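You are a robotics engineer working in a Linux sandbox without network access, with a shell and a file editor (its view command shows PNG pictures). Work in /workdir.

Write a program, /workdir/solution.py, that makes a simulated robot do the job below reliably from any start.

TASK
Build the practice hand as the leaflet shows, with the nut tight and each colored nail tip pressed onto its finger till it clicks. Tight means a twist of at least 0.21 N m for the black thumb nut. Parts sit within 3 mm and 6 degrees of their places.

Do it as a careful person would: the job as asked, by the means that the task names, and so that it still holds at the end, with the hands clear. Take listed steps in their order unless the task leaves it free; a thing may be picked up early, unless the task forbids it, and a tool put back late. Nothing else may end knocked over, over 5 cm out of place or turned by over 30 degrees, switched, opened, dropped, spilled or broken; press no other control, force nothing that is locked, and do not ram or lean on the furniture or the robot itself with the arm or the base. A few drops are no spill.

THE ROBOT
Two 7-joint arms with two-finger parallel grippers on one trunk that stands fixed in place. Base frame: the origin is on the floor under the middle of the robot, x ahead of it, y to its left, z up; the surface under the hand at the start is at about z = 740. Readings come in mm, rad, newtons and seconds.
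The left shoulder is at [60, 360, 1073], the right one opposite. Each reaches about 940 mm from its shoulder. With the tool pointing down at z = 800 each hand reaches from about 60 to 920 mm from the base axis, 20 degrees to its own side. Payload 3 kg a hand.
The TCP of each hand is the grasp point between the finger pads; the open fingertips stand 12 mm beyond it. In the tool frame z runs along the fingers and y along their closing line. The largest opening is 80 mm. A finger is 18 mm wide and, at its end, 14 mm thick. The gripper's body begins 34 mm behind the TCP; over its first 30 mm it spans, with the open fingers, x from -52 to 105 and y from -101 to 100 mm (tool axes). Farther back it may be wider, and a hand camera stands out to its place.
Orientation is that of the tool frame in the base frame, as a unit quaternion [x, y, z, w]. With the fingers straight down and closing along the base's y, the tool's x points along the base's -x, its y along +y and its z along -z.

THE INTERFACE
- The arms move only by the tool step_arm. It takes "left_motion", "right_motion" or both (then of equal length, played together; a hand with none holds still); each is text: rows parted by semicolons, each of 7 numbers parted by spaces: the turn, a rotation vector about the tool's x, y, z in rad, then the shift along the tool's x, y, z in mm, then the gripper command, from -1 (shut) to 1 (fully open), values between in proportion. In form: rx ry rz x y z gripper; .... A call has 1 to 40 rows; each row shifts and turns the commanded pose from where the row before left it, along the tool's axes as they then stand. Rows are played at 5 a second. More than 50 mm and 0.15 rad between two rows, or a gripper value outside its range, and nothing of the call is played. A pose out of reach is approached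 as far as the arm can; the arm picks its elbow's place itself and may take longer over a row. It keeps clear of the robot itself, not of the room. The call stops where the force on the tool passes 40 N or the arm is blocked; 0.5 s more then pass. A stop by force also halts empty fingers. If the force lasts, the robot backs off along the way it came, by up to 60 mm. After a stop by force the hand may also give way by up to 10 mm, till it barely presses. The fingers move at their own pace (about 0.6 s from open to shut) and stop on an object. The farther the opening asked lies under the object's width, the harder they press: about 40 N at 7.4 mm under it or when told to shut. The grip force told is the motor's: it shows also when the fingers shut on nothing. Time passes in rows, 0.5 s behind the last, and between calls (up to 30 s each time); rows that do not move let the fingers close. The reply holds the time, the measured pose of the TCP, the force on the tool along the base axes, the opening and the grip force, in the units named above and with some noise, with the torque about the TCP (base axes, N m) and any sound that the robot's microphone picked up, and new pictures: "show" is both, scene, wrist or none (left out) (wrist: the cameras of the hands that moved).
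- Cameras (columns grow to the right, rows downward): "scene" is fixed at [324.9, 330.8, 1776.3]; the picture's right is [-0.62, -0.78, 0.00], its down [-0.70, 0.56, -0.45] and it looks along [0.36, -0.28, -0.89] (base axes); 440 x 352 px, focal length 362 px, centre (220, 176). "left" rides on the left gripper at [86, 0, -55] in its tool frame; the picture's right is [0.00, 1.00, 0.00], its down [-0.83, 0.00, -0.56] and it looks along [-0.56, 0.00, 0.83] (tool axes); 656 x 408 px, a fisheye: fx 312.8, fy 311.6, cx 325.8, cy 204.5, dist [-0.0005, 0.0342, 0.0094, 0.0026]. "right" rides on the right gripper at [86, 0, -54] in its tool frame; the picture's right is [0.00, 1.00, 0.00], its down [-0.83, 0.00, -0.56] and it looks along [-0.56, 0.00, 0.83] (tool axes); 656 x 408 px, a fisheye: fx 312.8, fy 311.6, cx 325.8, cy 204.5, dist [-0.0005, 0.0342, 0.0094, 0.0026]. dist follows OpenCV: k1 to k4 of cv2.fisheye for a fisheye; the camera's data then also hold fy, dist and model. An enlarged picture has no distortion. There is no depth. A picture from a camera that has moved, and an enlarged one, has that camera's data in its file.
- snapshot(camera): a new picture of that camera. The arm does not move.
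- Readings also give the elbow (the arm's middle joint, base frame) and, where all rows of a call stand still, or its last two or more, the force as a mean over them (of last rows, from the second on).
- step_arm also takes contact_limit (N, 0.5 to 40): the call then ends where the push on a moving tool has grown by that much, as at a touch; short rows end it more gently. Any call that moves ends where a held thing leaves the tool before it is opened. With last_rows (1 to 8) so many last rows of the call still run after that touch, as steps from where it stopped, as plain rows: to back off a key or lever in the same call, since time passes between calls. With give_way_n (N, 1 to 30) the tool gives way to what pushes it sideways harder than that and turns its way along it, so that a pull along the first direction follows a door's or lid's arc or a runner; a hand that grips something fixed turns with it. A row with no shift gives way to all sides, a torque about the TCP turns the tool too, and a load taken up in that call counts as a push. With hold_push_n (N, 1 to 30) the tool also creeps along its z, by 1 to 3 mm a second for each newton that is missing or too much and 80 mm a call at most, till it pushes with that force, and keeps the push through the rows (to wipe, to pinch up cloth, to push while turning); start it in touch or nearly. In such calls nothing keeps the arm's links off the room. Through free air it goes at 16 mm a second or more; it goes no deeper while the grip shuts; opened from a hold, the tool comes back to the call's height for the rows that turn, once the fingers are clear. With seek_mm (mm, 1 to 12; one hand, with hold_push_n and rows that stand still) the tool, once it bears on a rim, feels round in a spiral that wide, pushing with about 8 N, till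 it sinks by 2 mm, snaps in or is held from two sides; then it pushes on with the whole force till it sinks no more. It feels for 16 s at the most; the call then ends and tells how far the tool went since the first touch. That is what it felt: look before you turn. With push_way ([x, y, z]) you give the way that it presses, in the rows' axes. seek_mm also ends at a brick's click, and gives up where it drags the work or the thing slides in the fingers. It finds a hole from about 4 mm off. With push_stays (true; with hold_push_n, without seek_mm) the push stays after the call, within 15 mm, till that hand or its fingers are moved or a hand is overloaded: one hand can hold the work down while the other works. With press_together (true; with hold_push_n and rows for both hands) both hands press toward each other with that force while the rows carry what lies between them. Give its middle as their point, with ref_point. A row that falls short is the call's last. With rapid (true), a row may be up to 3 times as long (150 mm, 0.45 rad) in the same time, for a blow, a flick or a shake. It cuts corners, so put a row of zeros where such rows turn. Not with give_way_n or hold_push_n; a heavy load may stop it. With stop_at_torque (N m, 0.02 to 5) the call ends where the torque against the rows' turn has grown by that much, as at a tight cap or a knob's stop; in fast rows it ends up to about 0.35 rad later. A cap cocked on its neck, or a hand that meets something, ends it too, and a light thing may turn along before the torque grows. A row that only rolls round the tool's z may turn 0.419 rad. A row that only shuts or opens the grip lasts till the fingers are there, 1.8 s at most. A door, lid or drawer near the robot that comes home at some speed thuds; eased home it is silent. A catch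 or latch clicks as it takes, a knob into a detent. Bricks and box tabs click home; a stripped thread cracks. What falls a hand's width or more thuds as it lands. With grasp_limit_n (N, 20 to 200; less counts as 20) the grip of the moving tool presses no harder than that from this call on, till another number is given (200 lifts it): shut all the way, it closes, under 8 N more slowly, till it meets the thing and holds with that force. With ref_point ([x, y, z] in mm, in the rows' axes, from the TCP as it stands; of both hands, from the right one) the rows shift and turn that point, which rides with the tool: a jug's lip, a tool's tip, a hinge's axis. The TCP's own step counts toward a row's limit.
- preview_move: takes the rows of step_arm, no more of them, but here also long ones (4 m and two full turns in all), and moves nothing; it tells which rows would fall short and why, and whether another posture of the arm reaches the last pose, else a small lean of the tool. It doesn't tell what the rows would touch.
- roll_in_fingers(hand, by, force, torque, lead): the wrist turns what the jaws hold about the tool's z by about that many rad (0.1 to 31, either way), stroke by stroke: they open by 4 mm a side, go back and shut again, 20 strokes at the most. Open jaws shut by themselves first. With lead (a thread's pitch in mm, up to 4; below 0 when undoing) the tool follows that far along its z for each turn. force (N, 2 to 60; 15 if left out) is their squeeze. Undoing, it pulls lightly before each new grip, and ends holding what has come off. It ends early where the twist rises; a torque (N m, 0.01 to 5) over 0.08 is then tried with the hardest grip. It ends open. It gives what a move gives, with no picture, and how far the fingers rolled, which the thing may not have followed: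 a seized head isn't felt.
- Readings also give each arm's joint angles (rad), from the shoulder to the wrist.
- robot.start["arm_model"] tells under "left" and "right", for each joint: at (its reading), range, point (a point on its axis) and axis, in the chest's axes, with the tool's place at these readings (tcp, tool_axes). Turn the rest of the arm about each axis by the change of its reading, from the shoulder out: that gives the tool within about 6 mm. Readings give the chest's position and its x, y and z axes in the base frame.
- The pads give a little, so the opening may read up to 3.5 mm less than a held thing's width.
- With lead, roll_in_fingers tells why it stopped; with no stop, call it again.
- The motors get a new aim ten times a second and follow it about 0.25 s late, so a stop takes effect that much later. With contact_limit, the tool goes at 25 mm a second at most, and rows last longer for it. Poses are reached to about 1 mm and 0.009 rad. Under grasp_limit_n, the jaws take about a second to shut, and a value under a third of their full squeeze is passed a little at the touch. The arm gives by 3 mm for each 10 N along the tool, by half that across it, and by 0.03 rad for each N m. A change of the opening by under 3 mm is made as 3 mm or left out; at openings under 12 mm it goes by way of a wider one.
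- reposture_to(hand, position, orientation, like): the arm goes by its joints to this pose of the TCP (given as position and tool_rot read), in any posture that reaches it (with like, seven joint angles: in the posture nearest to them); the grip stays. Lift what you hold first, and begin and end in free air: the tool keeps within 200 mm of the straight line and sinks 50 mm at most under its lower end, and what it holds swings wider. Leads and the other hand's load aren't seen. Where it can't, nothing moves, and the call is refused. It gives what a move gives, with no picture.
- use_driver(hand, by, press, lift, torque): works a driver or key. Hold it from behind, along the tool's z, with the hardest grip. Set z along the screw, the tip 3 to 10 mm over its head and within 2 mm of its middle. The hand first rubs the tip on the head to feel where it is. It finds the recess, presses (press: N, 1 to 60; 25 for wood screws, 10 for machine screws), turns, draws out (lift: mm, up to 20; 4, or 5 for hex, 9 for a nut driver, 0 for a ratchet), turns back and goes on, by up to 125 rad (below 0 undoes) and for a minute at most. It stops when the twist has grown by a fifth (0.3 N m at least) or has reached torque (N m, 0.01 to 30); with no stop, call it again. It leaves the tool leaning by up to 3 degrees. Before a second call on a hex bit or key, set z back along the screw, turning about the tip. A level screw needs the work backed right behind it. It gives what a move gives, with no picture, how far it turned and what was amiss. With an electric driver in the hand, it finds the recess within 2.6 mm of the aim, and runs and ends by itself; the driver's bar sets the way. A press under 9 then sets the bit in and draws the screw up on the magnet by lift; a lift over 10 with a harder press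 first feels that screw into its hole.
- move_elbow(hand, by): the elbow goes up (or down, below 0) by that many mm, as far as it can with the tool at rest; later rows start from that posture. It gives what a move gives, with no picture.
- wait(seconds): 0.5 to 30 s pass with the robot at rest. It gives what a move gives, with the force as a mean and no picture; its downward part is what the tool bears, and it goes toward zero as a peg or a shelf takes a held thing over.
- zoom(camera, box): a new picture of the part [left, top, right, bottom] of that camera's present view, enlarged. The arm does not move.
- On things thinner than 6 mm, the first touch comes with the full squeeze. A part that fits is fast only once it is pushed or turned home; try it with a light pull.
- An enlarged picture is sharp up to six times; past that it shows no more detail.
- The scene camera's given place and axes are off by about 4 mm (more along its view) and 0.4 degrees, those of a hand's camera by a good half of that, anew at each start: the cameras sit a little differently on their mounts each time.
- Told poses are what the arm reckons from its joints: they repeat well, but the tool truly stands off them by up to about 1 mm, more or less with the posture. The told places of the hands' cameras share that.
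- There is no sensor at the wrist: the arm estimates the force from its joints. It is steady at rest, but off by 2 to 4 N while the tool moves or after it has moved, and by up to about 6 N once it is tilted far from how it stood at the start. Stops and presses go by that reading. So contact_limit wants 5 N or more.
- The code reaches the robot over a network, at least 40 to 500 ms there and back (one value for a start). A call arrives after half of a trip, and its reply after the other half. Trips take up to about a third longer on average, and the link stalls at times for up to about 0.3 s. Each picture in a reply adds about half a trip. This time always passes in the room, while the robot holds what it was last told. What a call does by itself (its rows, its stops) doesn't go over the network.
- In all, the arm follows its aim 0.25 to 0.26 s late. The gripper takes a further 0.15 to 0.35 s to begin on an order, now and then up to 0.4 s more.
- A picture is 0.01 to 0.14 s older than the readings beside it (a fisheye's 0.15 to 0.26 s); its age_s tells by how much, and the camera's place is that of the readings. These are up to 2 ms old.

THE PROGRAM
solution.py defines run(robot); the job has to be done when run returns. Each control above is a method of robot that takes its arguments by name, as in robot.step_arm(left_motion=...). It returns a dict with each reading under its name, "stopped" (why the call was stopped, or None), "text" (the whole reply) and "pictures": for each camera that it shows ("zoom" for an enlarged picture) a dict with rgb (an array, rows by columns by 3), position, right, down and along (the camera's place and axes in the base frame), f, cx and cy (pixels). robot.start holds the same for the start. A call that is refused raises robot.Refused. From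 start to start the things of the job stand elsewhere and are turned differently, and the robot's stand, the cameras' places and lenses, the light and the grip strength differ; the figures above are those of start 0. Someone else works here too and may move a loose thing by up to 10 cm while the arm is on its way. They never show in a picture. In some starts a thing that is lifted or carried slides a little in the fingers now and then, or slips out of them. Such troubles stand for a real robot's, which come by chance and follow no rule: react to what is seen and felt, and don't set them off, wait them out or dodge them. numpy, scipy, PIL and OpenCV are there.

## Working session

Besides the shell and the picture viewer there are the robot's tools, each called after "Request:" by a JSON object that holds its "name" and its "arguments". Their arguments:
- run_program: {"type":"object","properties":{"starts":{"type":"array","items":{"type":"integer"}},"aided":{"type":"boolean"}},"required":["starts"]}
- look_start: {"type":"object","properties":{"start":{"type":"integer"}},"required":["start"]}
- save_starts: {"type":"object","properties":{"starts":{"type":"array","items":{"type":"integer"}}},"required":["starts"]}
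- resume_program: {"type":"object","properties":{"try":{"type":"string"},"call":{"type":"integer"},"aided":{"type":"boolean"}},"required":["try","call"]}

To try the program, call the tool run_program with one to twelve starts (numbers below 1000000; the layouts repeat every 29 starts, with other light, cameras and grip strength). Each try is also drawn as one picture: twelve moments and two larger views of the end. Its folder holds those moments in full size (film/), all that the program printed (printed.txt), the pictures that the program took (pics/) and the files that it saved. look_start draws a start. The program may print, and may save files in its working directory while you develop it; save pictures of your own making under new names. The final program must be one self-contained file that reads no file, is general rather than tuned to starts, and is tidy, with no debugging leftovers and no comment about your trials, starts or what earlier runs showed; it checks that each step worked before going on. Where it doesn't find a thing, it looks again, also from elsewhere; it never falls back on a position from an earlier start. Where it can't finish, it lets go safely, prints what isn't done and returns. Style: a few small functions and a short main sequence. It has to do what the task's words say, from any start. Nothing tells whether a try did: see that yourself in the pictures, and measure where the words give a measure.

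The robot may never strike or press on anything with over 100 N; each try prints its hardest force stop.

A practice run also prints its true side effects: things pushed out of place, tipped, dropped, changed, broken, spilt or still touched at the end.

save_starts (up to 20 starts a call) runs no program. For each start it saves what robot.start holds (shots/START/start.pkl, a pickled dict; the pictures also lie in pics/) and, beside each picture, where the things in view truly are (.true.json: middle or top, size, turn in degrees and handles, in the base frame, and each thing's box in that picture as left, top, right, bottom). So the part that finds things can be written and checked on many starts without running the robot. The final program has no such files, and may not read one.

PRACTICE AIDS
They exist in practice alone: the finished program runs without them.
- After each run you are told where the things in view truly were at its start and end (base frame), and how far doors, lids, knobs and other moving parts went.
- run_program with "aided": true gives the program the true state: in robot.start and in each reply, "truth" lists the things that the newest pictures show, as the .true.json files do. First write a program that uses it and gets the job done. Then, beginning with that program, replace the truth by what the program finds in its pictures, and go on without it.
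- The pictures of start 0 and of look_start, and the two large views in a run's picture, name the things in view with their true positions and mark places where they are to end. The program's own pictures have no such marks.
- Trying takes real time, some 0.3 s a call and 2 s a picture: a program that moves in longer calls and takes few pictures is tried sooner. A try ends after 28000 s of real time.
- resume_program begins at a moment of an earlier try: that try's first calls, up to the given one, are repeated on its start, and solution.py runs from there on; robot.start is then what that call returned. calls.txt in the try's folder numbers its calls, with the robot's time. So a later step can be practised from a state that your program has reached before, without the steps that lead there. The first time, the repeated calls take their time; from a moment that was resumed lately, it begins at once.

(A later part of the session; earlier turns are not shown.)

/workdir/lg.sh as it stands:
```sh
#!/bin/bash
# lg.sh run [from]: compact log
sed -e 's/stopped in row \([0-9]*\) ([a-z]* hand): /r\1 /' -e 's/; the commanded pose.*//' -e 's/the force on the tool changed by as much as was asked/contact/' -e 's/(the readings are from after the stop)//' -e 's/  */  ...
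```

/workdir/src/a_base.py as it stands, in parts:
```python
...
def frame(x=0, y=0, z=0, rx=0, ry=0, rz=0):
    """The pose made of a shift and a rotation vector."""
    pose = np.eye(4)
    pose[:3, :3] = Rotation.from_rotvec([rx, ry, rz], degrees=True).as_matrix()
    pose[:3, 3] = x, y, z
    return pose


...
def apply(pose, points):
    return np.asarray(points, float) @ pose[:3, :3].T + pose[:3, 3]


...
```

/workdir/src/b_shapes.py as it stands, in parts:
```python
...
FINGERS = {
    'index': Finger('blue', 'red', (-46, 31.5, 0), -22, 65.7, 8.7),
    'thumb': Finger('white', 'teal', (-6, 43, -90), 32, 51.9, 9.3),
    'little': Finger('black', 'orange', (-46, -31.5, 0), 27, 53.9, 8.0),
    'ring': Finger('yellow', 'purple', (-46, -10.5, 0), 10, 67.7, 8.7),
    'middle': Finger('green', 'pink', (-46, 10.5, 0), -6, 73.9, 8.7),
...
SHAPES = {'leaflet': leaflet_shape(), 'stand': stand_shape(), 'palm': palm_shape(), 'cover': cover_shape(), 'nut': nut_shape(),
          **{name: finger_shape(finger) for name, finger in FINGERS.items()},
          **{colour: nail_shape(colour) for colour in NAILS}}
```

View /workdir/v/m.png

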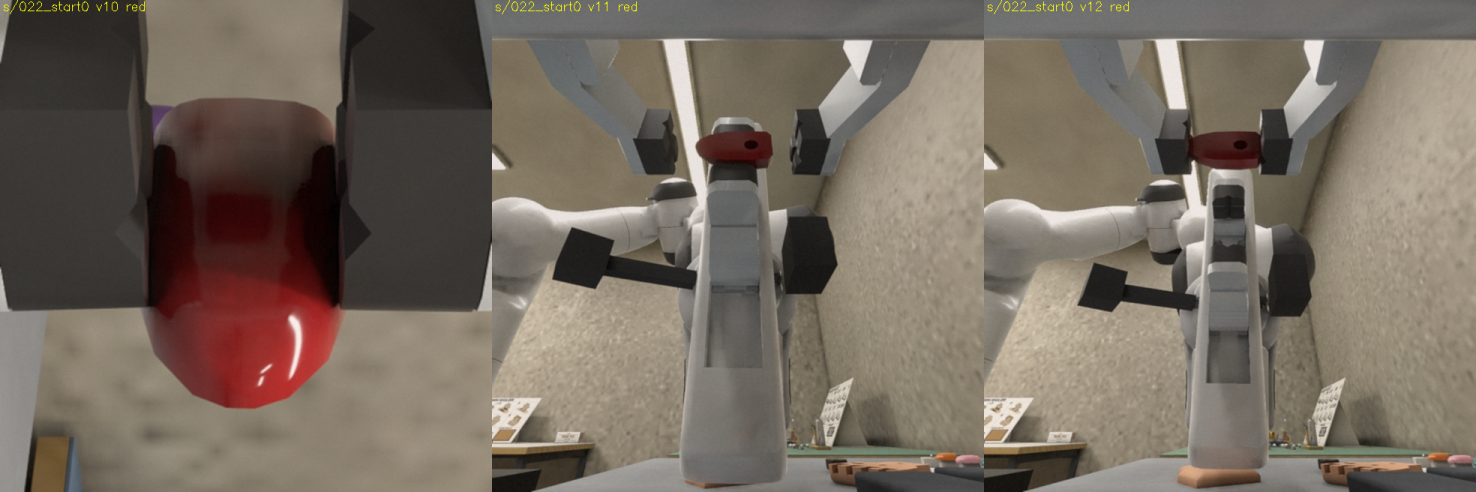

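Request:
{"name": "run_program", "arguments": {"starts": [0,3,10], "aided": true}}

```text
start 0: the program ran to its end; ended at 317 s after 163 calls; force stops 0; side effects: none; picture: runs/023_start0/film.png
truly, at the start (base frame, mm): practice hand palm middle [651.0, 340.0, 749.0], turned -58.0 degrees; practice hand cover middle [454.0, 380.0, 746.0], turned 32.0 degrees; practice thumb middle [714.0, -290.0, 749.0], turned -86.0 degrees; practice index finger middle [836.0, -197.0, 749.0], turned 58.0 degrees; practice middle finger middle [476.0, 71.0, 749.0], turned 111.0 degrees; practice ring finger middle [648.0, -68.0, 749.0], turned 35.0 degrees; practice little finger middle [518.0, -66.0, 749.0], turned -120.0 degrees; black thumb nut middle [627.0, 461.0, 748.0], turned -142.0 degrees; teal nail tip middle [768.0, 325.0, 762.0], turned -90.0 degrees; red nail tip middle [768.0, 460.0, 762.0], turned -90.0 degrees; pink nail tip middle [768.0, 370.0, 762.0], turned -90.0 degrees; purple nail tip middle [768.0, 280.0, 762.0], turned -90.0 degrees; orange nail tip middle [768.0, 415.0, 762.0], turned -90.0 degrees; leaflet middle [961.0, 100.0, 873.0], turned -75.0 degrees
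truly, at the end (base frame, mm): practice hand palm middle [651.0, 340.0, 749.0], turned -58.0 degrees; practice hand cover middle [454.0, 380.0, 746.0], turned 32.0 degrees; practice thumb middle [714.0, -290.0, 749.0], turned -86.0 degrees; practice index finger middle [836.0, -197.0, 749.0], turned 58.0 degrees; practice middle finger middle [476.0, 71.0, 749.0], turned 111.0 degrees; practice ring finger middle [648.0, -68.0, 749.0], turned 35.0 degrees; practice little finger middle [518.0, -66.0, 749.0], turned -120.0 degrees; black thumb nut middle [627.0, 461.0, 748.0], turned -142.0 degrees; teal nail tip middle [768.0, 326.0, 762.0], turned -89.0 degrees; red nail tip middle [498.0, 14.0, 744.0], turned -90.0 degrees; pink nail tip middle [768.0, 370.0, 762.0], turned -89.0 degrees; purple nail tip middle [440.0, -73.0, 744.0], turned -90.0 degrees; orange nail tip middle [768.0, 415.0, 762.0], turned -89.0 degrees

start 3: the program ran to its end; ended at 279 s after 150 calls; force stops 0; side effects: none; picture: runs/023_start3/film.png
truly, at the start (base frame, mm): practice hand palm middle [434.0, 287.0, 749.0], turned -8.0 degrees; practice hand cover middle [417.0, 431.0, 746.0], turned 174.0 degrees; practice thumb middle [561.0, -388.0, 749.0], turned 10.0 degrees; practice index finger middle [714.0, -257.0, 749.0], turned 102.0 degrees; practice middle finger middle [469.0, -241.0, 749.0], turned 21.0 degrees; practice ring finger middle [681.0, -133.0, 749.0], turned -8.0 degrees; practice little finger middle [572.0, -232.0, 749.0], turned -7.0 degrees; black thumb nut middle [849.0, 386.0, 748.0], turned 91.0 degrees; teal nail tip middle [675.0, 337.0, 762.0], turned -84.0 degrees; red nail tip middle [662.0, 471.0, 762.0],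 turned -84.0 degrees; pink nail tip middle [671.0, 381.0, 762.0], turned -84.0 degrees; purple nail tip middle [680.0, 292.0, 762.0], turned -84.0 degrees; orange nail tip middle [666.0, 426.0, 762.0], turned -84.0 degrees; nail tip holder middle [673.0, 382.0, 751.0], turned -84.0 degrees
truly, at the end (base frame, mm): practice hand palm middle [434.0, 287.0, 749.0], turned -8.0 degrees; practice hand cover middle [417.0, 431.0, 746.0], turned 174.0 degrees; practice thumb middle [556.0, -361.0, 749.0], turned -1.0 degrees; practice index finger middle [714.0, -257.0, 749.0], turned 102.0 degrees; practice middle finger middle [469.0, -241.0, 749.0], turned 21.0 degrees; practice ring finger middle [681.0, -133.0, 749.0], turned -8.0 degrees; practice little finger middle [585.0, -188.0, 749.0], turned 0.0 degrees; black thumb nut middle [849.0, 386.0, 748.0], turned 91.0 degrees; teal nail tip middle [675.0, 337.0, 762.0], turned -84.0 degrees; red nail tip middle [662.0, 471.0, 762.0], turned -84.0 degrees; pink nail tip middle [671.0, 381.0, 762.0], turned -84.0 degrees; purple nail tip middle [680.0, 292.0, 762.0], turned -84.0 degrees; orange nail tip middle [666.0, 426.0, 762.0], turned -84.0 degrees; nail tip holder middle [673.0, 382.0, 751.0], turned -84.0 degrees

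start 10: the program ran to its end; ended at 275 s after 149 calls; force stops 0; side effects: none; picture: runs/023_start10/film.png
truly, at the start (base frame, mm): practice hand palm middle [498.0, 152.0, 749.0], turned -96.0 degrees; practice hand cover middle [632.0, 358.0, 746.0], turned 167.0 degrees; practice thumb middle [661.0, -223.0, 749.0], turned 146.0 degrees; practice index finger middle [446.0, -338.0, 749.0], turned -103.0 degrees; practice middle finger middle [587.0, -279.0, 749.0], turned -21.0 degrees; practice ring finger middle [535.0, -172.0, 749.0], turned -107.0 degrees; practice little finger middle [773.0, -237.0, 749.0], turned -98.0 degrees; black thumb nut middle [679.0, 141.0, 748.0], turned 73.0 degrees; teal nail tip middle [802.0, 104.0, 762.0], turned -90.0 degrees; red nail tip middle [801.0, 239.0, 762.0], turned -90.0 degrees; pink nail tip middle [801.0, 149.0, 762.0], turned -90.0 degrees; purple nail tip middle [802.0, 59.0, 762.0], turned -90.0 degrees; orange nail tip middle [801.0, 194.0, 762.0], turned -90.0 degrees; nail tip holder middle [803.0, 149.0, 751.0], turned -90.0 degrees; leaflet middle [948.0, -50.0, 873.0], turned -88.0 degrees
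truly, at the end (base frame, mm): practice hand palm middle [498.0, 152.0, 749.0], turned -96.0 degrees; practice hand cover middle [632.0, 358.0, 746.0], turned 167.0 degrees; practice thumb middle [661.0, -223.0, 749.0], turned 146.0 degrees; practice index finger middle [470.0, -276.0, 749.0], turned -91.0 degrees; practice middle finger middle [585.0, -333.0, 749.0], turned 0.0 degrees; practice ring finger middle [535.0, -172.0, 749.0], turned -107.0 degrees; practice little finger middle [773.0, -237.0, 749.0], turned -98.0 degrees; black thumb nut middle [679.0, 141.0, 748.0], turned 73.0 degrees; teal nail tip middle [802.0, 104.0, 762.0], turned -90.0 degrees; red nail tip middle [801.0, 239.0, 762.0], turned -90.0 degrees; pink nail tip middle [801.0, 149.0, 762.0], turned -90.0 degrees; purple nail tip middle [802.0, 59.0, 762.0], turned -90.0 degrees; orange nail tip middle [801.0, 194.0, 762.0], turned -90.0 degrees
```

```bash
cd /workdir; for r in 0 3 10; do echo "#### $r"; ./lg.sh 023_start$r 16 | grep -E "=====|>>|ROLL|HAND|touched|rolled|EXAMINE|EXC|socket|LOST|TRANSFER|shut|meet|near|measure|heard|STOP [^N]|TRUTH" | grep -v "joint" | cut -c1-170; done
```

```text
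#### 0
[13] ===== flip red
[16] HAND red left
[21] TRUTH red mine-true [-0.45 0.41 -0.12] yaw 1.0 tilt 0 true [768.0, 460.0, 762.0] -90.0 [758.0, 765.0]
[26] measure red slid [ 0.28 -0.14 0.2 0.28 -0.29 0.27] sup 1.00
[26] TRUTH red mine-true [ 0.04 0.38 -0.55] yaw 10.3 tilt 87 true [482.0, -3.0, 875.0] -100.0 [866.0, 883.0]
[26] meet [481.3 6.6 874.3 -90.16 -0.38 -0.13] [482.08 -9.62 874.46 69.13 -69.32 69.72] [-0.641, 0.944, 1.0, 2.29, 1.513, 0.82, -1.382]
[27] near [ 0.58 0.33 19.39 0.3 -0.28 0.25] [0.223, 0.531, 0.077, 2.325, 1.833, 1.457, -2.883] 84.0, -303.0, 1304.2]
[30] shut 25.8 [3.1, 2.8, -2.8] [-1.1, 1.2, 3.4]
[38] >> flip True
[44] socket 0.28
[46] EXAMINE red [502.84 15.7 747.1 178.23 1.62 2.12] sup 0.88
[46] TRUTH red mine-true [-0.54 0.46 -0.87] yaw -104.0 tilt 180 true [497.0, 15.0, 744.0] 90.0 [740.0, 747.0]
[46] HAND red left
[51] TRUTH red mine-true [-1.07 0.29 0.01] yaw -103.4 tilt 180 true [497.0, 15.0, 744.0] 90.0 [740.0, 747.0]
[55] measure red slid [-0.34 -0.03 -0.29 0.29 1.67 0.01] sup 0.87
[55] TRUTH red mine-true [-0.29 0.27 0.07] yaw 164.4 tilt 91 true [480.0, -5.0, 875.0] 104.0 [867.0, 883.0]
[55] meet [480.6 6.6 875.1 -89.84 -0.13 0.25] [479.75 -11.73 875.06 69.62 -69.23 69.32] [-1.916, -0.773, 2.3, 2.361, 2.264, 1.901, -1.086]
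[56] near [ 0.29 -0.57 19.88 0.16 -0.01 0.02] [2.044, -1.723, -1.939, 2.449, 0.19, 0.209, -2.15] 268.9, -598.9, 995.9]
[59] shut 25.8 [4.8, 2.8, -3.3] [-0.3, 0.4, 1.9]
[73] socket 0.99
[75] EXAMINE red [504.92 13.85 739.27 -0.16 -0.23 -0.1 ] sup 0.99
[75] TRUTH red mine-true [-0.57 -0.12 -0.93] yaw -0.1 tilt 0 true [499.0, 14.0, 744.0] -90.0 [740.0, 747.0]
[80] TRUTH red mine-true [-1.37 0.05 0.62] yaw -0.4 tilt 0 true [499.0, 14.0, 744.0] -90.0 [740.0, 747.0]
[84] measure red slid [ 0.69 0.1 -0.19 -0.26 1.27 -0.41] sup 0.91
[84] TRUTH red mine-true [ 0.44 0.04 -0.1 ] yaw 0.2 tilt 2 true [498.0, 14.0, 783.0] -91.0 [779.0, 787.0]
[88] ===== flip purple
[91] HAND purple left
[96] TRUTH purple mine-true [ 0.49 0.18 -1.07] yaw -1.3 tilt 0 true [768.0, 281.0, 762.0] -89.0 [758.0, 765.0]
[100] measure purple slid [ 0.8 -0.19 0.27 0.04 -1.45 0.31] sup 0.96
[100] TRUTH purple mine-true [ 0.98 -0.91 0.42] yaw -20.7 tilt 89 true [479.0, 0.0, 876.0] -68.0 [868.0, 884.0]
[100] meet [479.8 8.1 876.2 -90.16 -0. -0.25] [479.98 -7.91 876.43 68.97 -69.36 69.36] [-1.923, -0.773, 2.3, 2.361, 2.253, 1.915, -1.094]
[101] near [ 1.62 0.62 19. 0.05 -0.39 0.18] [2.054, -1.726, -1.929, 2.456, 0.222, 0.185, -2.182] 272.1, -596.1, 996.0]
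[104] shut 25.8 [0.7, 2.5, -3.9] [-1.1, 1.2, 1.7]
[112] >> flip True
[117] socket 0.30
[119] EXAMINE purple [ 445.24 -15.14 747.76 -178.14 0.56 -1.22] sup 0.93
[119] TRUTH purple mine-true [-1.19 0.02 -0.15] yaw 134.2 tilt 180 true [440.0, -15.0, 744.0] 90.0 [740.0, 747.0]
[119] HAND purple left
[125] TRUTH purple mine-true [-1.23 0.73 0.65] yaw 133.7 tilt 180 true [440.0, -15.0, 744.0] 90.0 [740.0, 747.0]
[129] measure purple slid [-0.36 0.04 0.17 -0.34 1.17 -0.14] sup 0.79
[129] TRUTH purple mine-true [-1.1 0.73 0.13] yaw -10.7 tilt 87 true [480.0, -5.0, 876.0] -80.0 [868.0, 884.0]
[129] meet [479.8 7. 876.1 -90.16 -0.38 0. ] [478.95 -11.28 876.14 69.23 -69.23 69.72] [-1.703, -0.988, 2.124, 2.393, 2.491, 2.08, -0.934]
[130] near [ 0.7 -1.07 18.93 0.04 -0.22 0.16] [2.046, -1.724, -1.937, 2.452, 0.178, 0.201, -2.145] lbow: [269.0, -598.0, 995.0]
[133] shut 25.8 [4.5, 3.2, -4.7] [-2.2, 0.8, 1.5]
[146] socket 1.03
[148] EXAMINE purple [446.73 -14.78 739.86 0.26 0.19 -2.73] sup 0.99
[148] TRUTH purple mine-true [-0.72 -0.49 -0.29] yaw -0.7 tilt 0 true [441.0, -14.0, 744.0] -92.0 [740.0, 747.0]
[154] TRUTH purple mine-true [-1.41 -0.01 0.83] yaw -0.5 tilt 0 true [441.0, -14.0, 744.0] -92.0 [740.0, 747.0]
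[158] measure purple slid [ 0.65 -0.02 -0.3 0.09 -0.08 0.11] sup 0.96
[158] TRUTH purple mine-true [-1.21 0.65 0.62] yaw -0.4 tilt 2 true [441.0, -15.0, 782.0] -92.0 [778.0, 786.0]
#### 3
[13] ===== roll thumb
[17] TRANSFER thumb right grip [-30. 0. 14. 0. 0. 0.] there [ 0. 0. 0. -0. 0. 0.] open 33 to [ 552.51 -342.61 740.24 0. 0. 90. ]
[22] TRUTH thumb mine-true [-0.15 -0.65 0.2 ] yaw 0.3 tilt 0 true [561.0, -388.0, 749.0] 10.0 [740.0, 758.0]
[35] EXAMINE thumb [ 554.26 -342.54 738.62 -1.42 1.21 88.54] sup 0.88
[35] TRUTH thumb mine-true [-0.21 -0.81 -0.96] yaw -1.4 tilt 0 true [557.0, -361.0, 749.0] 0.0 [740.0, 758.0]
[35] >> roll 0 next 70
[35] ROLL thumb 70 right [ 551.39 -361.67 769.24 0. 0. 88.55] top 16.699239288441277
[37] right cl6 t 78.5 [551.7, -362.2, 770.0] F [-0.5, -2.2, 1.4] w 0.0 STOP r7 contact
[37] touched 0.7598541486107706
[38] rolled [ 0.03 -0.39 0.66 -0. 0.16 -0.17] [-2.4, -1.9, 5.8]
[46] EXAMINE thumb [ 576. -342.6 738.53 -1.57 1.07 88.61] sup 0.81
[46] TRUTH thumb mine-true [ 0.52 -0.86 -1.04] yaw -1.4 tilt 0 true [578.0, -361.0, 749.0] 0.0 [740.0, 758.0]
[46] >> roll 0 next 0
[46] ROLL thumb 0 right [ 578.52 -361.86 769.15 0. 0. 88.62] top 16.61347719190462
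[48] right cl6 t 99.7 [578.5, -361.4, 770.0] F [-1.3, -1.0, -0.1] w 0.0 STOP r9 contact
[48] touched 0.8456162451474256
[49] rolled [ 0.47 -0.17 0.75 0.24 0.08 -0.08] [-3.7, -0.7, 7.5]
[57] EXAMINE thumb [ 576.11 -342.31 738.51 -1.35 0.8 89.05] sup 0.79
[57] TRUTH thumb mine-true [-0.22 -0.6 -1.15] yaw -0.9 tilt 0 true [579.0, -361.0, 749.0] 0.0 [740.0, 758.0]
[57] >> roll 0 next -70
[57] ROLL thumb -70 right [ 584.19 -361.69 769.01 0. 0. 89.06] top 16.46574421884759
[59] right cl6 t 118.7 [584.5, -362.2, 769.9] F [-1.9, -0.4, 0.9] w 0.0 STOP r8 contact
[59] touched 0.8933492182044347
[60] rolled [-0.16 -0.44 0.89 0.16 0. -0.36] [0.4, -0.6, 5.7]
[68] EXAMINE thumb [ 553.14 -341.45 739.49 -1.14 0.71 89.15] sup 0.93
[68] TRUTH thumb mine-true [-0.15 -0.77 -0.24] yaw -0.9 tilt 0 true [556.0, -360.0, 749.0] 0.0 [740.0, 758.0]
[68] >> roll 0 next 0
[68] ROLL thumb 0 right [ 555.85 -360.77 769.9 0. 0. 89.15] top 17.36314126521779
[70] right cl6 t 140.2 [556.7, -360.5, 769.8] F [-0.4, -1.8, -0.1] w 0.0 STOP r10 contact
[70] touched -0.10404782816578972
[71] rolled [ 0.28 -0.95 -0.2 0.24 0.08 -0.12] [-1.9, -1.6, 4.6]
[79] EXAMINE thumb [ 553.3 -341.18 739.5 -1.19 0.95 89.07] sup 0.90
[79] TRUTH thumb mine-true [ 0.01 -0.48 -0.18] yaw -0.9 tilt 0 true [556.0, -360.0, 749.0] 0.0 [740.0, 758.0]
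[84] TRUTH thumb mine-true [-0.09 -0.81 0. ] yaw -0.1 tilt 0 true [556.0, -360.0, 749.0] 0.0 [740.0, 758.0]
[88] measure thumb slid [-0.31 0.03 0.83 0.1 1.12 0.33] sup 0.91
[88] TRUTH thumb mine-true [-0.29 -1.12 0.63] yaw -0.2 tilt 0 true [556.0, -359.0, 787.0] 0.0 [779.0, 796.0]
[92] ===== roll little
[96] TRANSFER little right grip [-24. 0. 14. 0. 0. 0.] there [-0. 0. -0. -0. 0. 0.] open 30 to [ 581.28 -196.9 740.24 0. 0. 90. ]
[101] TRUTH little mine-true [-0.42 -1.32 0.43] yaw 0.5 tilt 0 true [572.0, -232.0, 749.0] -7.0 [740.0, 758.0]
[114] EXAMINE little [ 581.09 -196.32 740.53 -0.22 0.12 90.01] sup 0.93
[114] TRUTH little mine-true [-0.75 -0.63 0.46] yaw 0.0 tilt 0 true [585.0, -216.0, 749.0] 0.0 [740.0, 758.0]
[114] >> roll 0 next 90
[114] ROLL little 90 right [ 577.3 -216.63 770.57 0. 0. 90.01] top 18.02796347773642
[116] right cl6 t 215.1 [577.8, -215.8, 769.9] F [-0.3, -0.6, 0.5] w 0.0 STOP r9 contact
[116] touched -0.6688700406842827
[117] rolled [ 0.92 -1.4 -0.77 -0.16 0. 0.16] [-3.4, -2.1, 6.6]
[125] EXAMINE little [ 610.46 -196.41 739.73 -0.75 0.53 89.73] sup 0.77
[125] TRUTH little mine-true [-0.49 -0.64 -0.12] yaw -0.3 tilt 0 true [614.0, -216.0, 749.0] 0.0 [740.0, 758.0]
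[125] >> roll 0 next 90
[125] ROLL little 90 right [ 606.56 -216.61 769.99 0. 0. 89.73] top 17.452900393763798
[127] right cl6 t 237.7 [607.6, -216.0, 770.1] F [-0.7, 0.2, 1.3] w 0.0 STOP r10 contact
[127] touched 0.10619304328838552
[128] rolled [ 0.74 -1.44 0.01 -0. 0.16 -0.05] [-4.6, -3.4, 11.1]
[136] EXAMINE little [ 637.27 -196.35 741.02 -0.18 -0.11 90.07] sup 0.93
[136] TRUTH little mine-true [-1.57 -0.68 0.9 ] yaw 0.1 tilt 0 true [642.0, -216.0, 749.0] 0.0 [740.0, 758.0]
[141] TRUTH little mine-true [-0.52 0.14 0.35] yaw 0.1 tilt 0 true [642.0, -216.0, 749.0] 0.0 [740.0, 758.0]
[145] measure little slid [-0.22 -0.05 -0.2 -0.03 0.31 0.08] sup 0.97
[145] TRUTH little mine-true [-0.31 0.01 0.04] yaw 0.1 tilt 0 true [642.0, -215.0, 787.0] 0.0 [778.0, 795.0]
#### 10
[13] ===== roll middle
[17] TRANSFER middle right grip [-70. 0. 14. 0. 0. 0.] there [-0. 0. 0. 0. 0. -0.] open 29 to [ 584.47 -302.47 739.97 0. 0. 90. ]
[22] TRUTH middle mine-true [-0.36 -1.04 0.14] yaw 0.5 tilt 0 true [587.0, -279.0, 749.0] -21.0 [740.0, 758.0]
[35] EXAMINE middle [ 585.09 -302.1 739.16 -1.65 0.35 89.4 ] sup 0.84
[35] TRUTH middle mine-true [-0.39 -0.52 -0.31] yaw -0.6 tilt 0 true [585.0, -332.0, 749.0] 0.0 [740.0, 758.0]
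[35] >> roll 0 next 60
[35] ROLL middle 60 right [ 579.98 -332.48 769.8 0. 0. 89.41] top 17.524083966198532
[37] right cl6 t 78.4 [580.2, -332.5, 770.0] F [-1.8, 1.2, -0.2] w 0.0 STOP r10 contact
[37] touched 0.20187813884592742
[38] rolled [-0.03 -0.09 0. -0.32 0.16 -0.22] [-4.0, 0.2, 5.0]
[46] EXAMINE middle [ 603.96 -302.39 739.36 -1.74 0.1 89.58] sup 0.89
[46] TRUTH middle mine-true [-0.46 0.16 -0.16] yaw -0.4 tilt 0 true [604.0, -333.0, 749.0] 0.0 [740.0, 758.0]
[46] >> roll 0 next 0
[46] ROLL middle 0 right [ 603.54 -332.84 769.94 0. 0. 89.59] top 17.665810086895704
[48] right cl6 t 99.5 [603.7, -332.7, 770.0] F [-0.8, -0.7, 0.9] w 0.0 STOP r8 contact
[48] touched 0.06015201814898319
[49] rolled [ 0.04 -0.46 0.06 -0.16 -0. -0.24] [-2.1, -1.2, 6.2]
[57] EXAMINE middle [ 603.72 -302.12 739.49 -1.6 0.38 89.93] sup 0.84
[57] TRUTH middle mine-true [-0.47 0.45 0.01] yaw -1.1 tilt 0 true [604.0, -333.0, 749.0] 1.0 [740.0, 758.0]
[57] >> roll 0 next -60
[57] ROLL middle -60 right [ 608.16 -332.55 770.12 0. 0. 89.93] top 17.84262769113036
[59] right cl6 t 119.2 [609.3, -332.3, 770.0] F [-1.6, 0.0, 0.3] w 0.0 STOP r9 contact
[59] touched -0.11666558608590094
[60] rolled [ 0.23 -1.87 -0.22 -0. -0. -0.1 ] [0.0, -1.3, 4.0]
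[68] EXAMINE middle [ 586.38 -302.29 739.48 -1.63 -0.17 90.15] sup 0.90
[68] TRUTH middle mine-true [-0.75 0.23 -0.18] yaw -0.8 tilt 0 true [587.0, -333.0, 749.0] 1.0 [740.0, 758.0]
[68] >> roll 0 next 0
[68] ROLL middle 0 right [ 586.25 -332.77 769.92 0. 0. 90.15] top 17.64278238299687
[70] right cl6 t 141.0 [587.1, -332.7, 769.9] F [-2.4, -0.5, -0.2] w 0.0 STOP r10 contact
[70] touched -0.01682027795243357
[71] rolled [ 0.17 -1.25 -0.02 -0.16 0. -0.15] [-4.1, -1.0, 6.5]
[79] EXAMINE middle [ 586.64 -301.82 739.29 -1.24 0.32 90.14] sup 0.86
[79] TRUTH middle mine-true [-0.41 -0.29 -0.33] yaw -0.9 tilt 0 true [587.0, -332.0, 749.0] 1.0 [740.0, 758.0]
[84] TRUTH middle mine-true [-0.19 -0.49 -0.17] yaw -0.3 tilt 0 true [587.0, -332.0, 749.0] 1.0 [740.0, 758.0]
[88] measure middle slid [ 0.49 -0.04 -0.54 -0.16 0.45 -0.45] sup 0.96
[88] TRUTH middle mine-true [-0.64 -0.63 -0.32] yaw 0.2 tilt 0 true [587.0, -332.0, 787.0] 0.0 [778.0, 796.0]
[92] ===== roll index
[95] TRANSFER index right grip [-28. 0. 14. 0. 0. 0.] there [ 0. -0. 0. -0. 0. 0.] open 32 to [ 495.08 -335.33 739.97 0. 0. 0. ]
[100] TRUTH index mine-true [-1.87 1.02 -0. ] yaw 0.4 tilt 0 true [446.0, -338.0, 749.0] -103.0 [740.0, 758.0]
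[104] right cl7 t 194.5 [466.6, -335.1, 754.7] F [-3.3, 0.5, 0.8] w 16.7 STOP r8 contact
[113] EXAMINE index [ 494.09 -335.62 740.65 0.62 -0.18 0.22] sup 0.85
[113] TRUTH index mine-true [-2.14 0.4 0.44] yaw 0.2 tilt 0 true [470.0, -334.0, 749.0] -90.0 [740.0, 758.0]
[113] >> roll 0 next -90
[113] ROLL index -90 right [ 467.89 -340.55 770.45 0. 0. 0.22] top 18.17810004515843
[115] right cl6 t 211.7 [468.0, -341.0, 769.8] F [-0.6, -0.3, -1.1] w 0.0 STOP r9 contact
[115] touched -0.6521379401139029
[116] rolled [ 1.32 -0.46 -0.85 -0.11 -0.11 -0.22] [-0.8, -3.8, 4.4]
[124] EXAMINE index [ 495.26 -307.05 740.2 -0.06 -0.2 0.2 ] sup 0.89
[124] TRUTH index mine-true [-1.97 0.09 -0.04] yaw 0.2 tilt 0 true [471.0, -305.0, 749.0] -90.0 [740.0, 758.0]
[124] >> roll 0 next -90
[124] ROLL index -90 right [ 469.05 -311.86 769.99 0. 0. 0.2 ] top 17.71994879440058
[126] right cl6 t 229.8 [469.1, -312.2, 769.8] F [-0.3, 0.1, 1.2] w 0.0 STOP r8 contact
[126] touched -0.1939866893561657
[127] rolled [ 0.64 -0.24 -0.19 -0.23 -0.11 -0.31] [-3.0, -1.6, 5.6]
[135] EXAMINE index [ 497.36 -278.17 738.26 -1.05 -0.45 0.23] sup 0.85
[135] TRUTH index mine-true [ 0.09 1.11 -2.14] yaw 0.2 tilt 0 true [471.0, -277.0, 749.0] -90.0 [740.0, 758.0]
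[140] TRUTH index mine-true [-0.98 0.81 -0.09] yaw 0.5 tilt 0 true [471.0, -277.0, 749.0] -90.0 [740.0, 758.0]
[144] measure index slid [ 0.14 -0. 0.13 -0.31 -0.19 0.11] sup 0.95
[144] TRUTH index mine-true [-1.63 0.82 0.44] yaw 0.5 tilt 0 true [472.0, -277.0, 787.0] -90.0 [778.0, 796.0]
```

```bash
cd /workdir
python3 - <<'E'
from dev import *
from scipy.spatial import Delaunay
for name in FINGERS:
    s=SHAPES[name]; V=np.vstack(s.solids+s.blocks); P=np.random.default_rng(0).uniform(V.min(0),V.max(0),(60000,3))
    ins=np.any([(P@h.equations[:,:3].T+h.equations[:,3]).max(1)<0 for h in s.hulls],0); c=P[ins].mean(0)
    out=[]; H=[]
    for roll in range(-180,180,2):
        best=min(-(apply(frame(ry=p)@frame(rx=roll),V-c))[:,2].min() for p in np.arange(-10,10.1,.5)); H.append(best)
    H=np.array(H); m=[(k*2-180,round(H[k],2)) for k in range(180) if H[k]<=H[k-1] and H[k]<H[(k+1)%180]]
    print(name,c,m); print('   ',H[::5].round(1))
E
grep -h "joint angles" runs/023_start0/texts.txt | sed -n '1~12p' | cut -c1-100 | paste - - | head -30;  grep -h "right.*joint angles" runs/023_start0/texts.txt | sed -n '1~6p' | cut -c1-100|paste - -
```

```text
index [-30.8    0.33   8.1 ] [(-176, np.float64(9.44)), (-162, np.float64(9.68)), (-144, np.float64(9.79)), (-128, np.float64(9.65)), (-110, np.float64(9.7)), (-98, np.float64(9.66)), (-92, np.float64(9.53)), (-80, np.float64(9.69)), (-72, np.float64(9.72)), (-66, np.float64(9.67)), (-60, np.float64(9.6)), (-50, np.float64(9.19)), (-46, np.float64(9.0)), (-28, np.float64(8.65)), (0, np.float64(8.1)), (54, np.float64(9.32)), (72, np.float64(9.21)), (86, np.float64(9.03)), (144, np.float64(10.17))]
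    [ 9.5  9.6  9.7  9.9  9.8  9.7  9.8  9.7  9.7  9.6  9.7  9.8  9.6  9.2  8.8  8.7  8.6  8.4  8.1  8.5  8.8  9.   9.2  9.3  9.4  9.3  9.2  9.1  9.4  9.7 10.  10.2 10.2 10.2 10.   9.7]
thumb [-24.4   -0.59   8.03] [(-128, np.float64(10.8)), (-86, np.float64(9.91)), (-70, np.float64(10.01)), (0, np.float64(8.03)), (60, np.float64(10.32)), (64, np.float64(10.43)), (68, np.float64(10.49)), (72, np.float64(10.6)), (80, np.float64(10.59)), (90, np.float64(10.39)), (94, np.float64(10.42)), (102, np.float64(10.56)), (130, np.float64(9.93)), (146, np.float64(9.99)), (176, np.float64(9.52))]
    [ 9.6  9.9 10.3 10.6 10.8 10.8 10.8 10.5 10.3 10.  10.  10.  10.   9.9  9.6  9.3  8.9  8.5  8.   8.3  8.5  8.7  9.2  9.8 10.3 10.7 10.6 10.4 10.6 10.6 10.3  9.9 10.1 10.   9.9  9.7]
little [-24.8   -0.54   8.08] [(-142, np.float64(10.09)), (-86, np.float64(8.56)), (-58, np.float64(9.0)), (-38, np.float64(8.95)), (0, np.float64(8.08)), (34, np.float64(8.35)), (58, np.float64(9.5)), (62, np.float64(9.6)), (66, np.float64(9.66)), (70, np.float64(9.68)), (78, np.float64(9.68)), (84, np.float64(9.5)), (92, np.float64(9.45)), (100, np.float64(9.58)), (128, np.float64(9.29)), (132, np.float64(9.4)), (140, np.float64(9.48)), (144, np.float64(9.53)), (160, np.float64(9.58)), (176, np.float64(9.47))]
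    [ 9.5  9.8  9.9 10.1 10.1 10.   9.7  9.4  9.   8.6  8.7  8.9  9.   9.1  9.   9.   8.7  8.5  8.1  8.3  8.3  8.4  8.7  9.3  9.6  9.7  9.7  9.5  9.6  9.6  9.5  9.4  9.5  9.6  9.6  9.6]
ring [-31.75  -0.17   8.1 ] [(-176, np.float64(9.46)), (-144, np.float64(10.06)), (-138, np.float64(10.11)), (-86, np.float64(8.87)), (-72, np.float64(9.07)), (-54, np.float64(9.19)), (-26, np.float64(8.89)), (0, np.float64(8.1)), (28, np.float64(8.73)), (54, np.float64(8.92)), (72, np.float64(8.74)), (86, np.float64(8.58)), (144, np.float64(9.86)), (176, np.float64(9.44))]
    [ 9.5  9.7  9.9 10.1 10.1 10.   9.9  9.6  9.2  8.9  9.   9.1  9.2  9.2  9.1  8.9  8.8  8.5  8.1  8.5  8.7  8.8  8.9  9.   8.9  8.8  8.7  8.6  8.9  9.2  9.6  9.8  9.9  9.9  9.8  9.6]
middle [-34.84   0.05   8.12] [(-176, np.float64(9.42)), (-144, np.float64(9.89)), (-86, np.float64(8.63)), (-72, np.float64(8.85)), (-54, np.float64(9.02)), (-28, np.float64(8.8)), (0, np.float64(8.12)), (28, np.float64(8.85)), (54, np.float64(9.09)), (72, np.float64(8.94)), (86, np.float64(8.73)), (144, np.float64(9.95)), (176, np.float64(9.43))]
    [ 9.4  9.6  9.8  9.9  9.9  9.9  9.7  9.3  9.   8.7  8.8  8.9  9.1  9.1  9.   8.8  8.7  8.5  8.1  8.6  8.8  8.9  9.1  9.1  9.1  9.   8.9  8.8  9.1  9.4  9.7  9.9 10.  10.   9.8  9.6]
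left_joint angles: [-0.04, -0.456, -0.099, 2.482, -0.049, 1.114, -0.108]	left_joint angles: [-0.077, 0.567, 0.501, 1.861, -0.367, 0.806, -1.477]
left_joint angles: [-0.162, 0.902, 0.024, 1.468, -0.026, 0.771, -0.124]	left_joint angles: [-0.641, 0.942, 1.0, 2.29, 1.513, 0.82, -1.382]
left_joint angles: [-1.264, -0.829, 0.932, 2.44, 0.654, 1.332, -0.698]	left_joint angles: [-1.332, -1.141, 1.995, 2.087, 1.398, 0.995, -0.129]
left_joint angles: [-1.915, -0.773, 2.3, 2.363, 2.264, 1.901, -1.086]	left_joint angles: [-1.487, -1.066, 1.028, 2.403, 0.852, 1.524, -0.873]
left_joint angles: [-1.11, -1.342, 1.613, 2.149, 1.391, 1.407, -0.096]	left_joint angles: [-1.244, -1.414, 1.806, 2.051, 1.538, 1.283, -0.138]
left_joint angles: [-2.201, -1.398, 1.782, 1.419, 1.361, 1.395, -0.415]	left_joint angles: [-1.923, -0.775, 2.3, 2.36, 2.253, 1.913, -1.093]
left_joint angles: [-1.473, -1.063, 1.021, 2.41, 0.841, 1.517, -0.862]	left_joint angles: [-1.473, -1.061, 1.023, 2.409, 0.841, 1.515, -0.86]
left_joint angles: [-1.079, -1.443, 1.859, 2.115, 1.574, 1.246, -0.03]	left_joint angles: [-1.749, -1.028, 2.087, 2.429, 2.44, 2.185, -0.955]
left_joint angles: [-1.707, -1.417, 1.025, 2.368, 1.059, 1.822, -1.042]	left_joint angles: [-1.114, -1.436, 1.881, 2.1, 1.602, 1.239, -0.096]
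left_joint angles: [-1.133, -1.461, 1.874, 1.957, 1.58, 1.244, 0.07]	
right_joint angles: [0.278, 0.297, 0.093, 1.766, -0.03, 1.079, 0.38]	right_joint angles: [-0.356, -0.466, 0.192, 2.48, 0.089, 1.122, -0.22]
right_joint angles: [-0.354, -0.466, 0.192, 2.48, 0.089, 1.122, -0.218]	right_joint angles: [0.246, 0.534, 0.101, 2.311, 1.876, 1.421, -2.876]
right_joint angles: [1.176, 0.604, -0.442, 2.087, 0.459, 0.548, -1.164]	right_joint angles: [0.705, -0.628, -0.756, 2.459, -0.445, 1.206, 0.218]
right_joint angles: [2.11, -1.723, -1.913, 2.424, 0.3, 0.176, -2.234]	right_joint angles: [2.857, -1.1, -2.131, 1.963, -1.234, 0.918, -0.154]
right_joint angles: [1.119, -0.986, -1.007, 2.417, -0.792, 1.454, 0.518]	right_joint angles: [1.119, -0.986, -1.007, 2.417, -0.792, 1.454, 0.518]
right_joint angles: [1.119, -0.984, -1.007, 2.417, -0.791, 1.452, 0.518]	right_joint angles: [2.054, -1.726, -1.929, 2.456, 0.222, 0.185, -2.182]
right_joint angles: [2.857, -0.663, -2.262, 2.498, 0.082, -0.073, -1.244]	right_joint angles: [2.601, -0.572, -1.855, 2.36, -0.822, 0.792, 1.342]
right_joint angles: [1.166, -1.058, -1.016, 2.414, -0.838, 1.511, 0.567]	right_joint angles: [2.11, -1.723, -1.913, 2.431, 0.272, 0.161, -2.213]
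right_joint angles: [2.599, -0.552, -1.857, 2.365, -0.796, 0.778, 1.328]	right_joint angles: [1.152, -1.035, -1.016, 2.416, -0.822, 1.489, 0.55]
right_joint angles: [1.15, -1.035, -1.016, 2.416, -0.822, 1.489, 0.55]	
```

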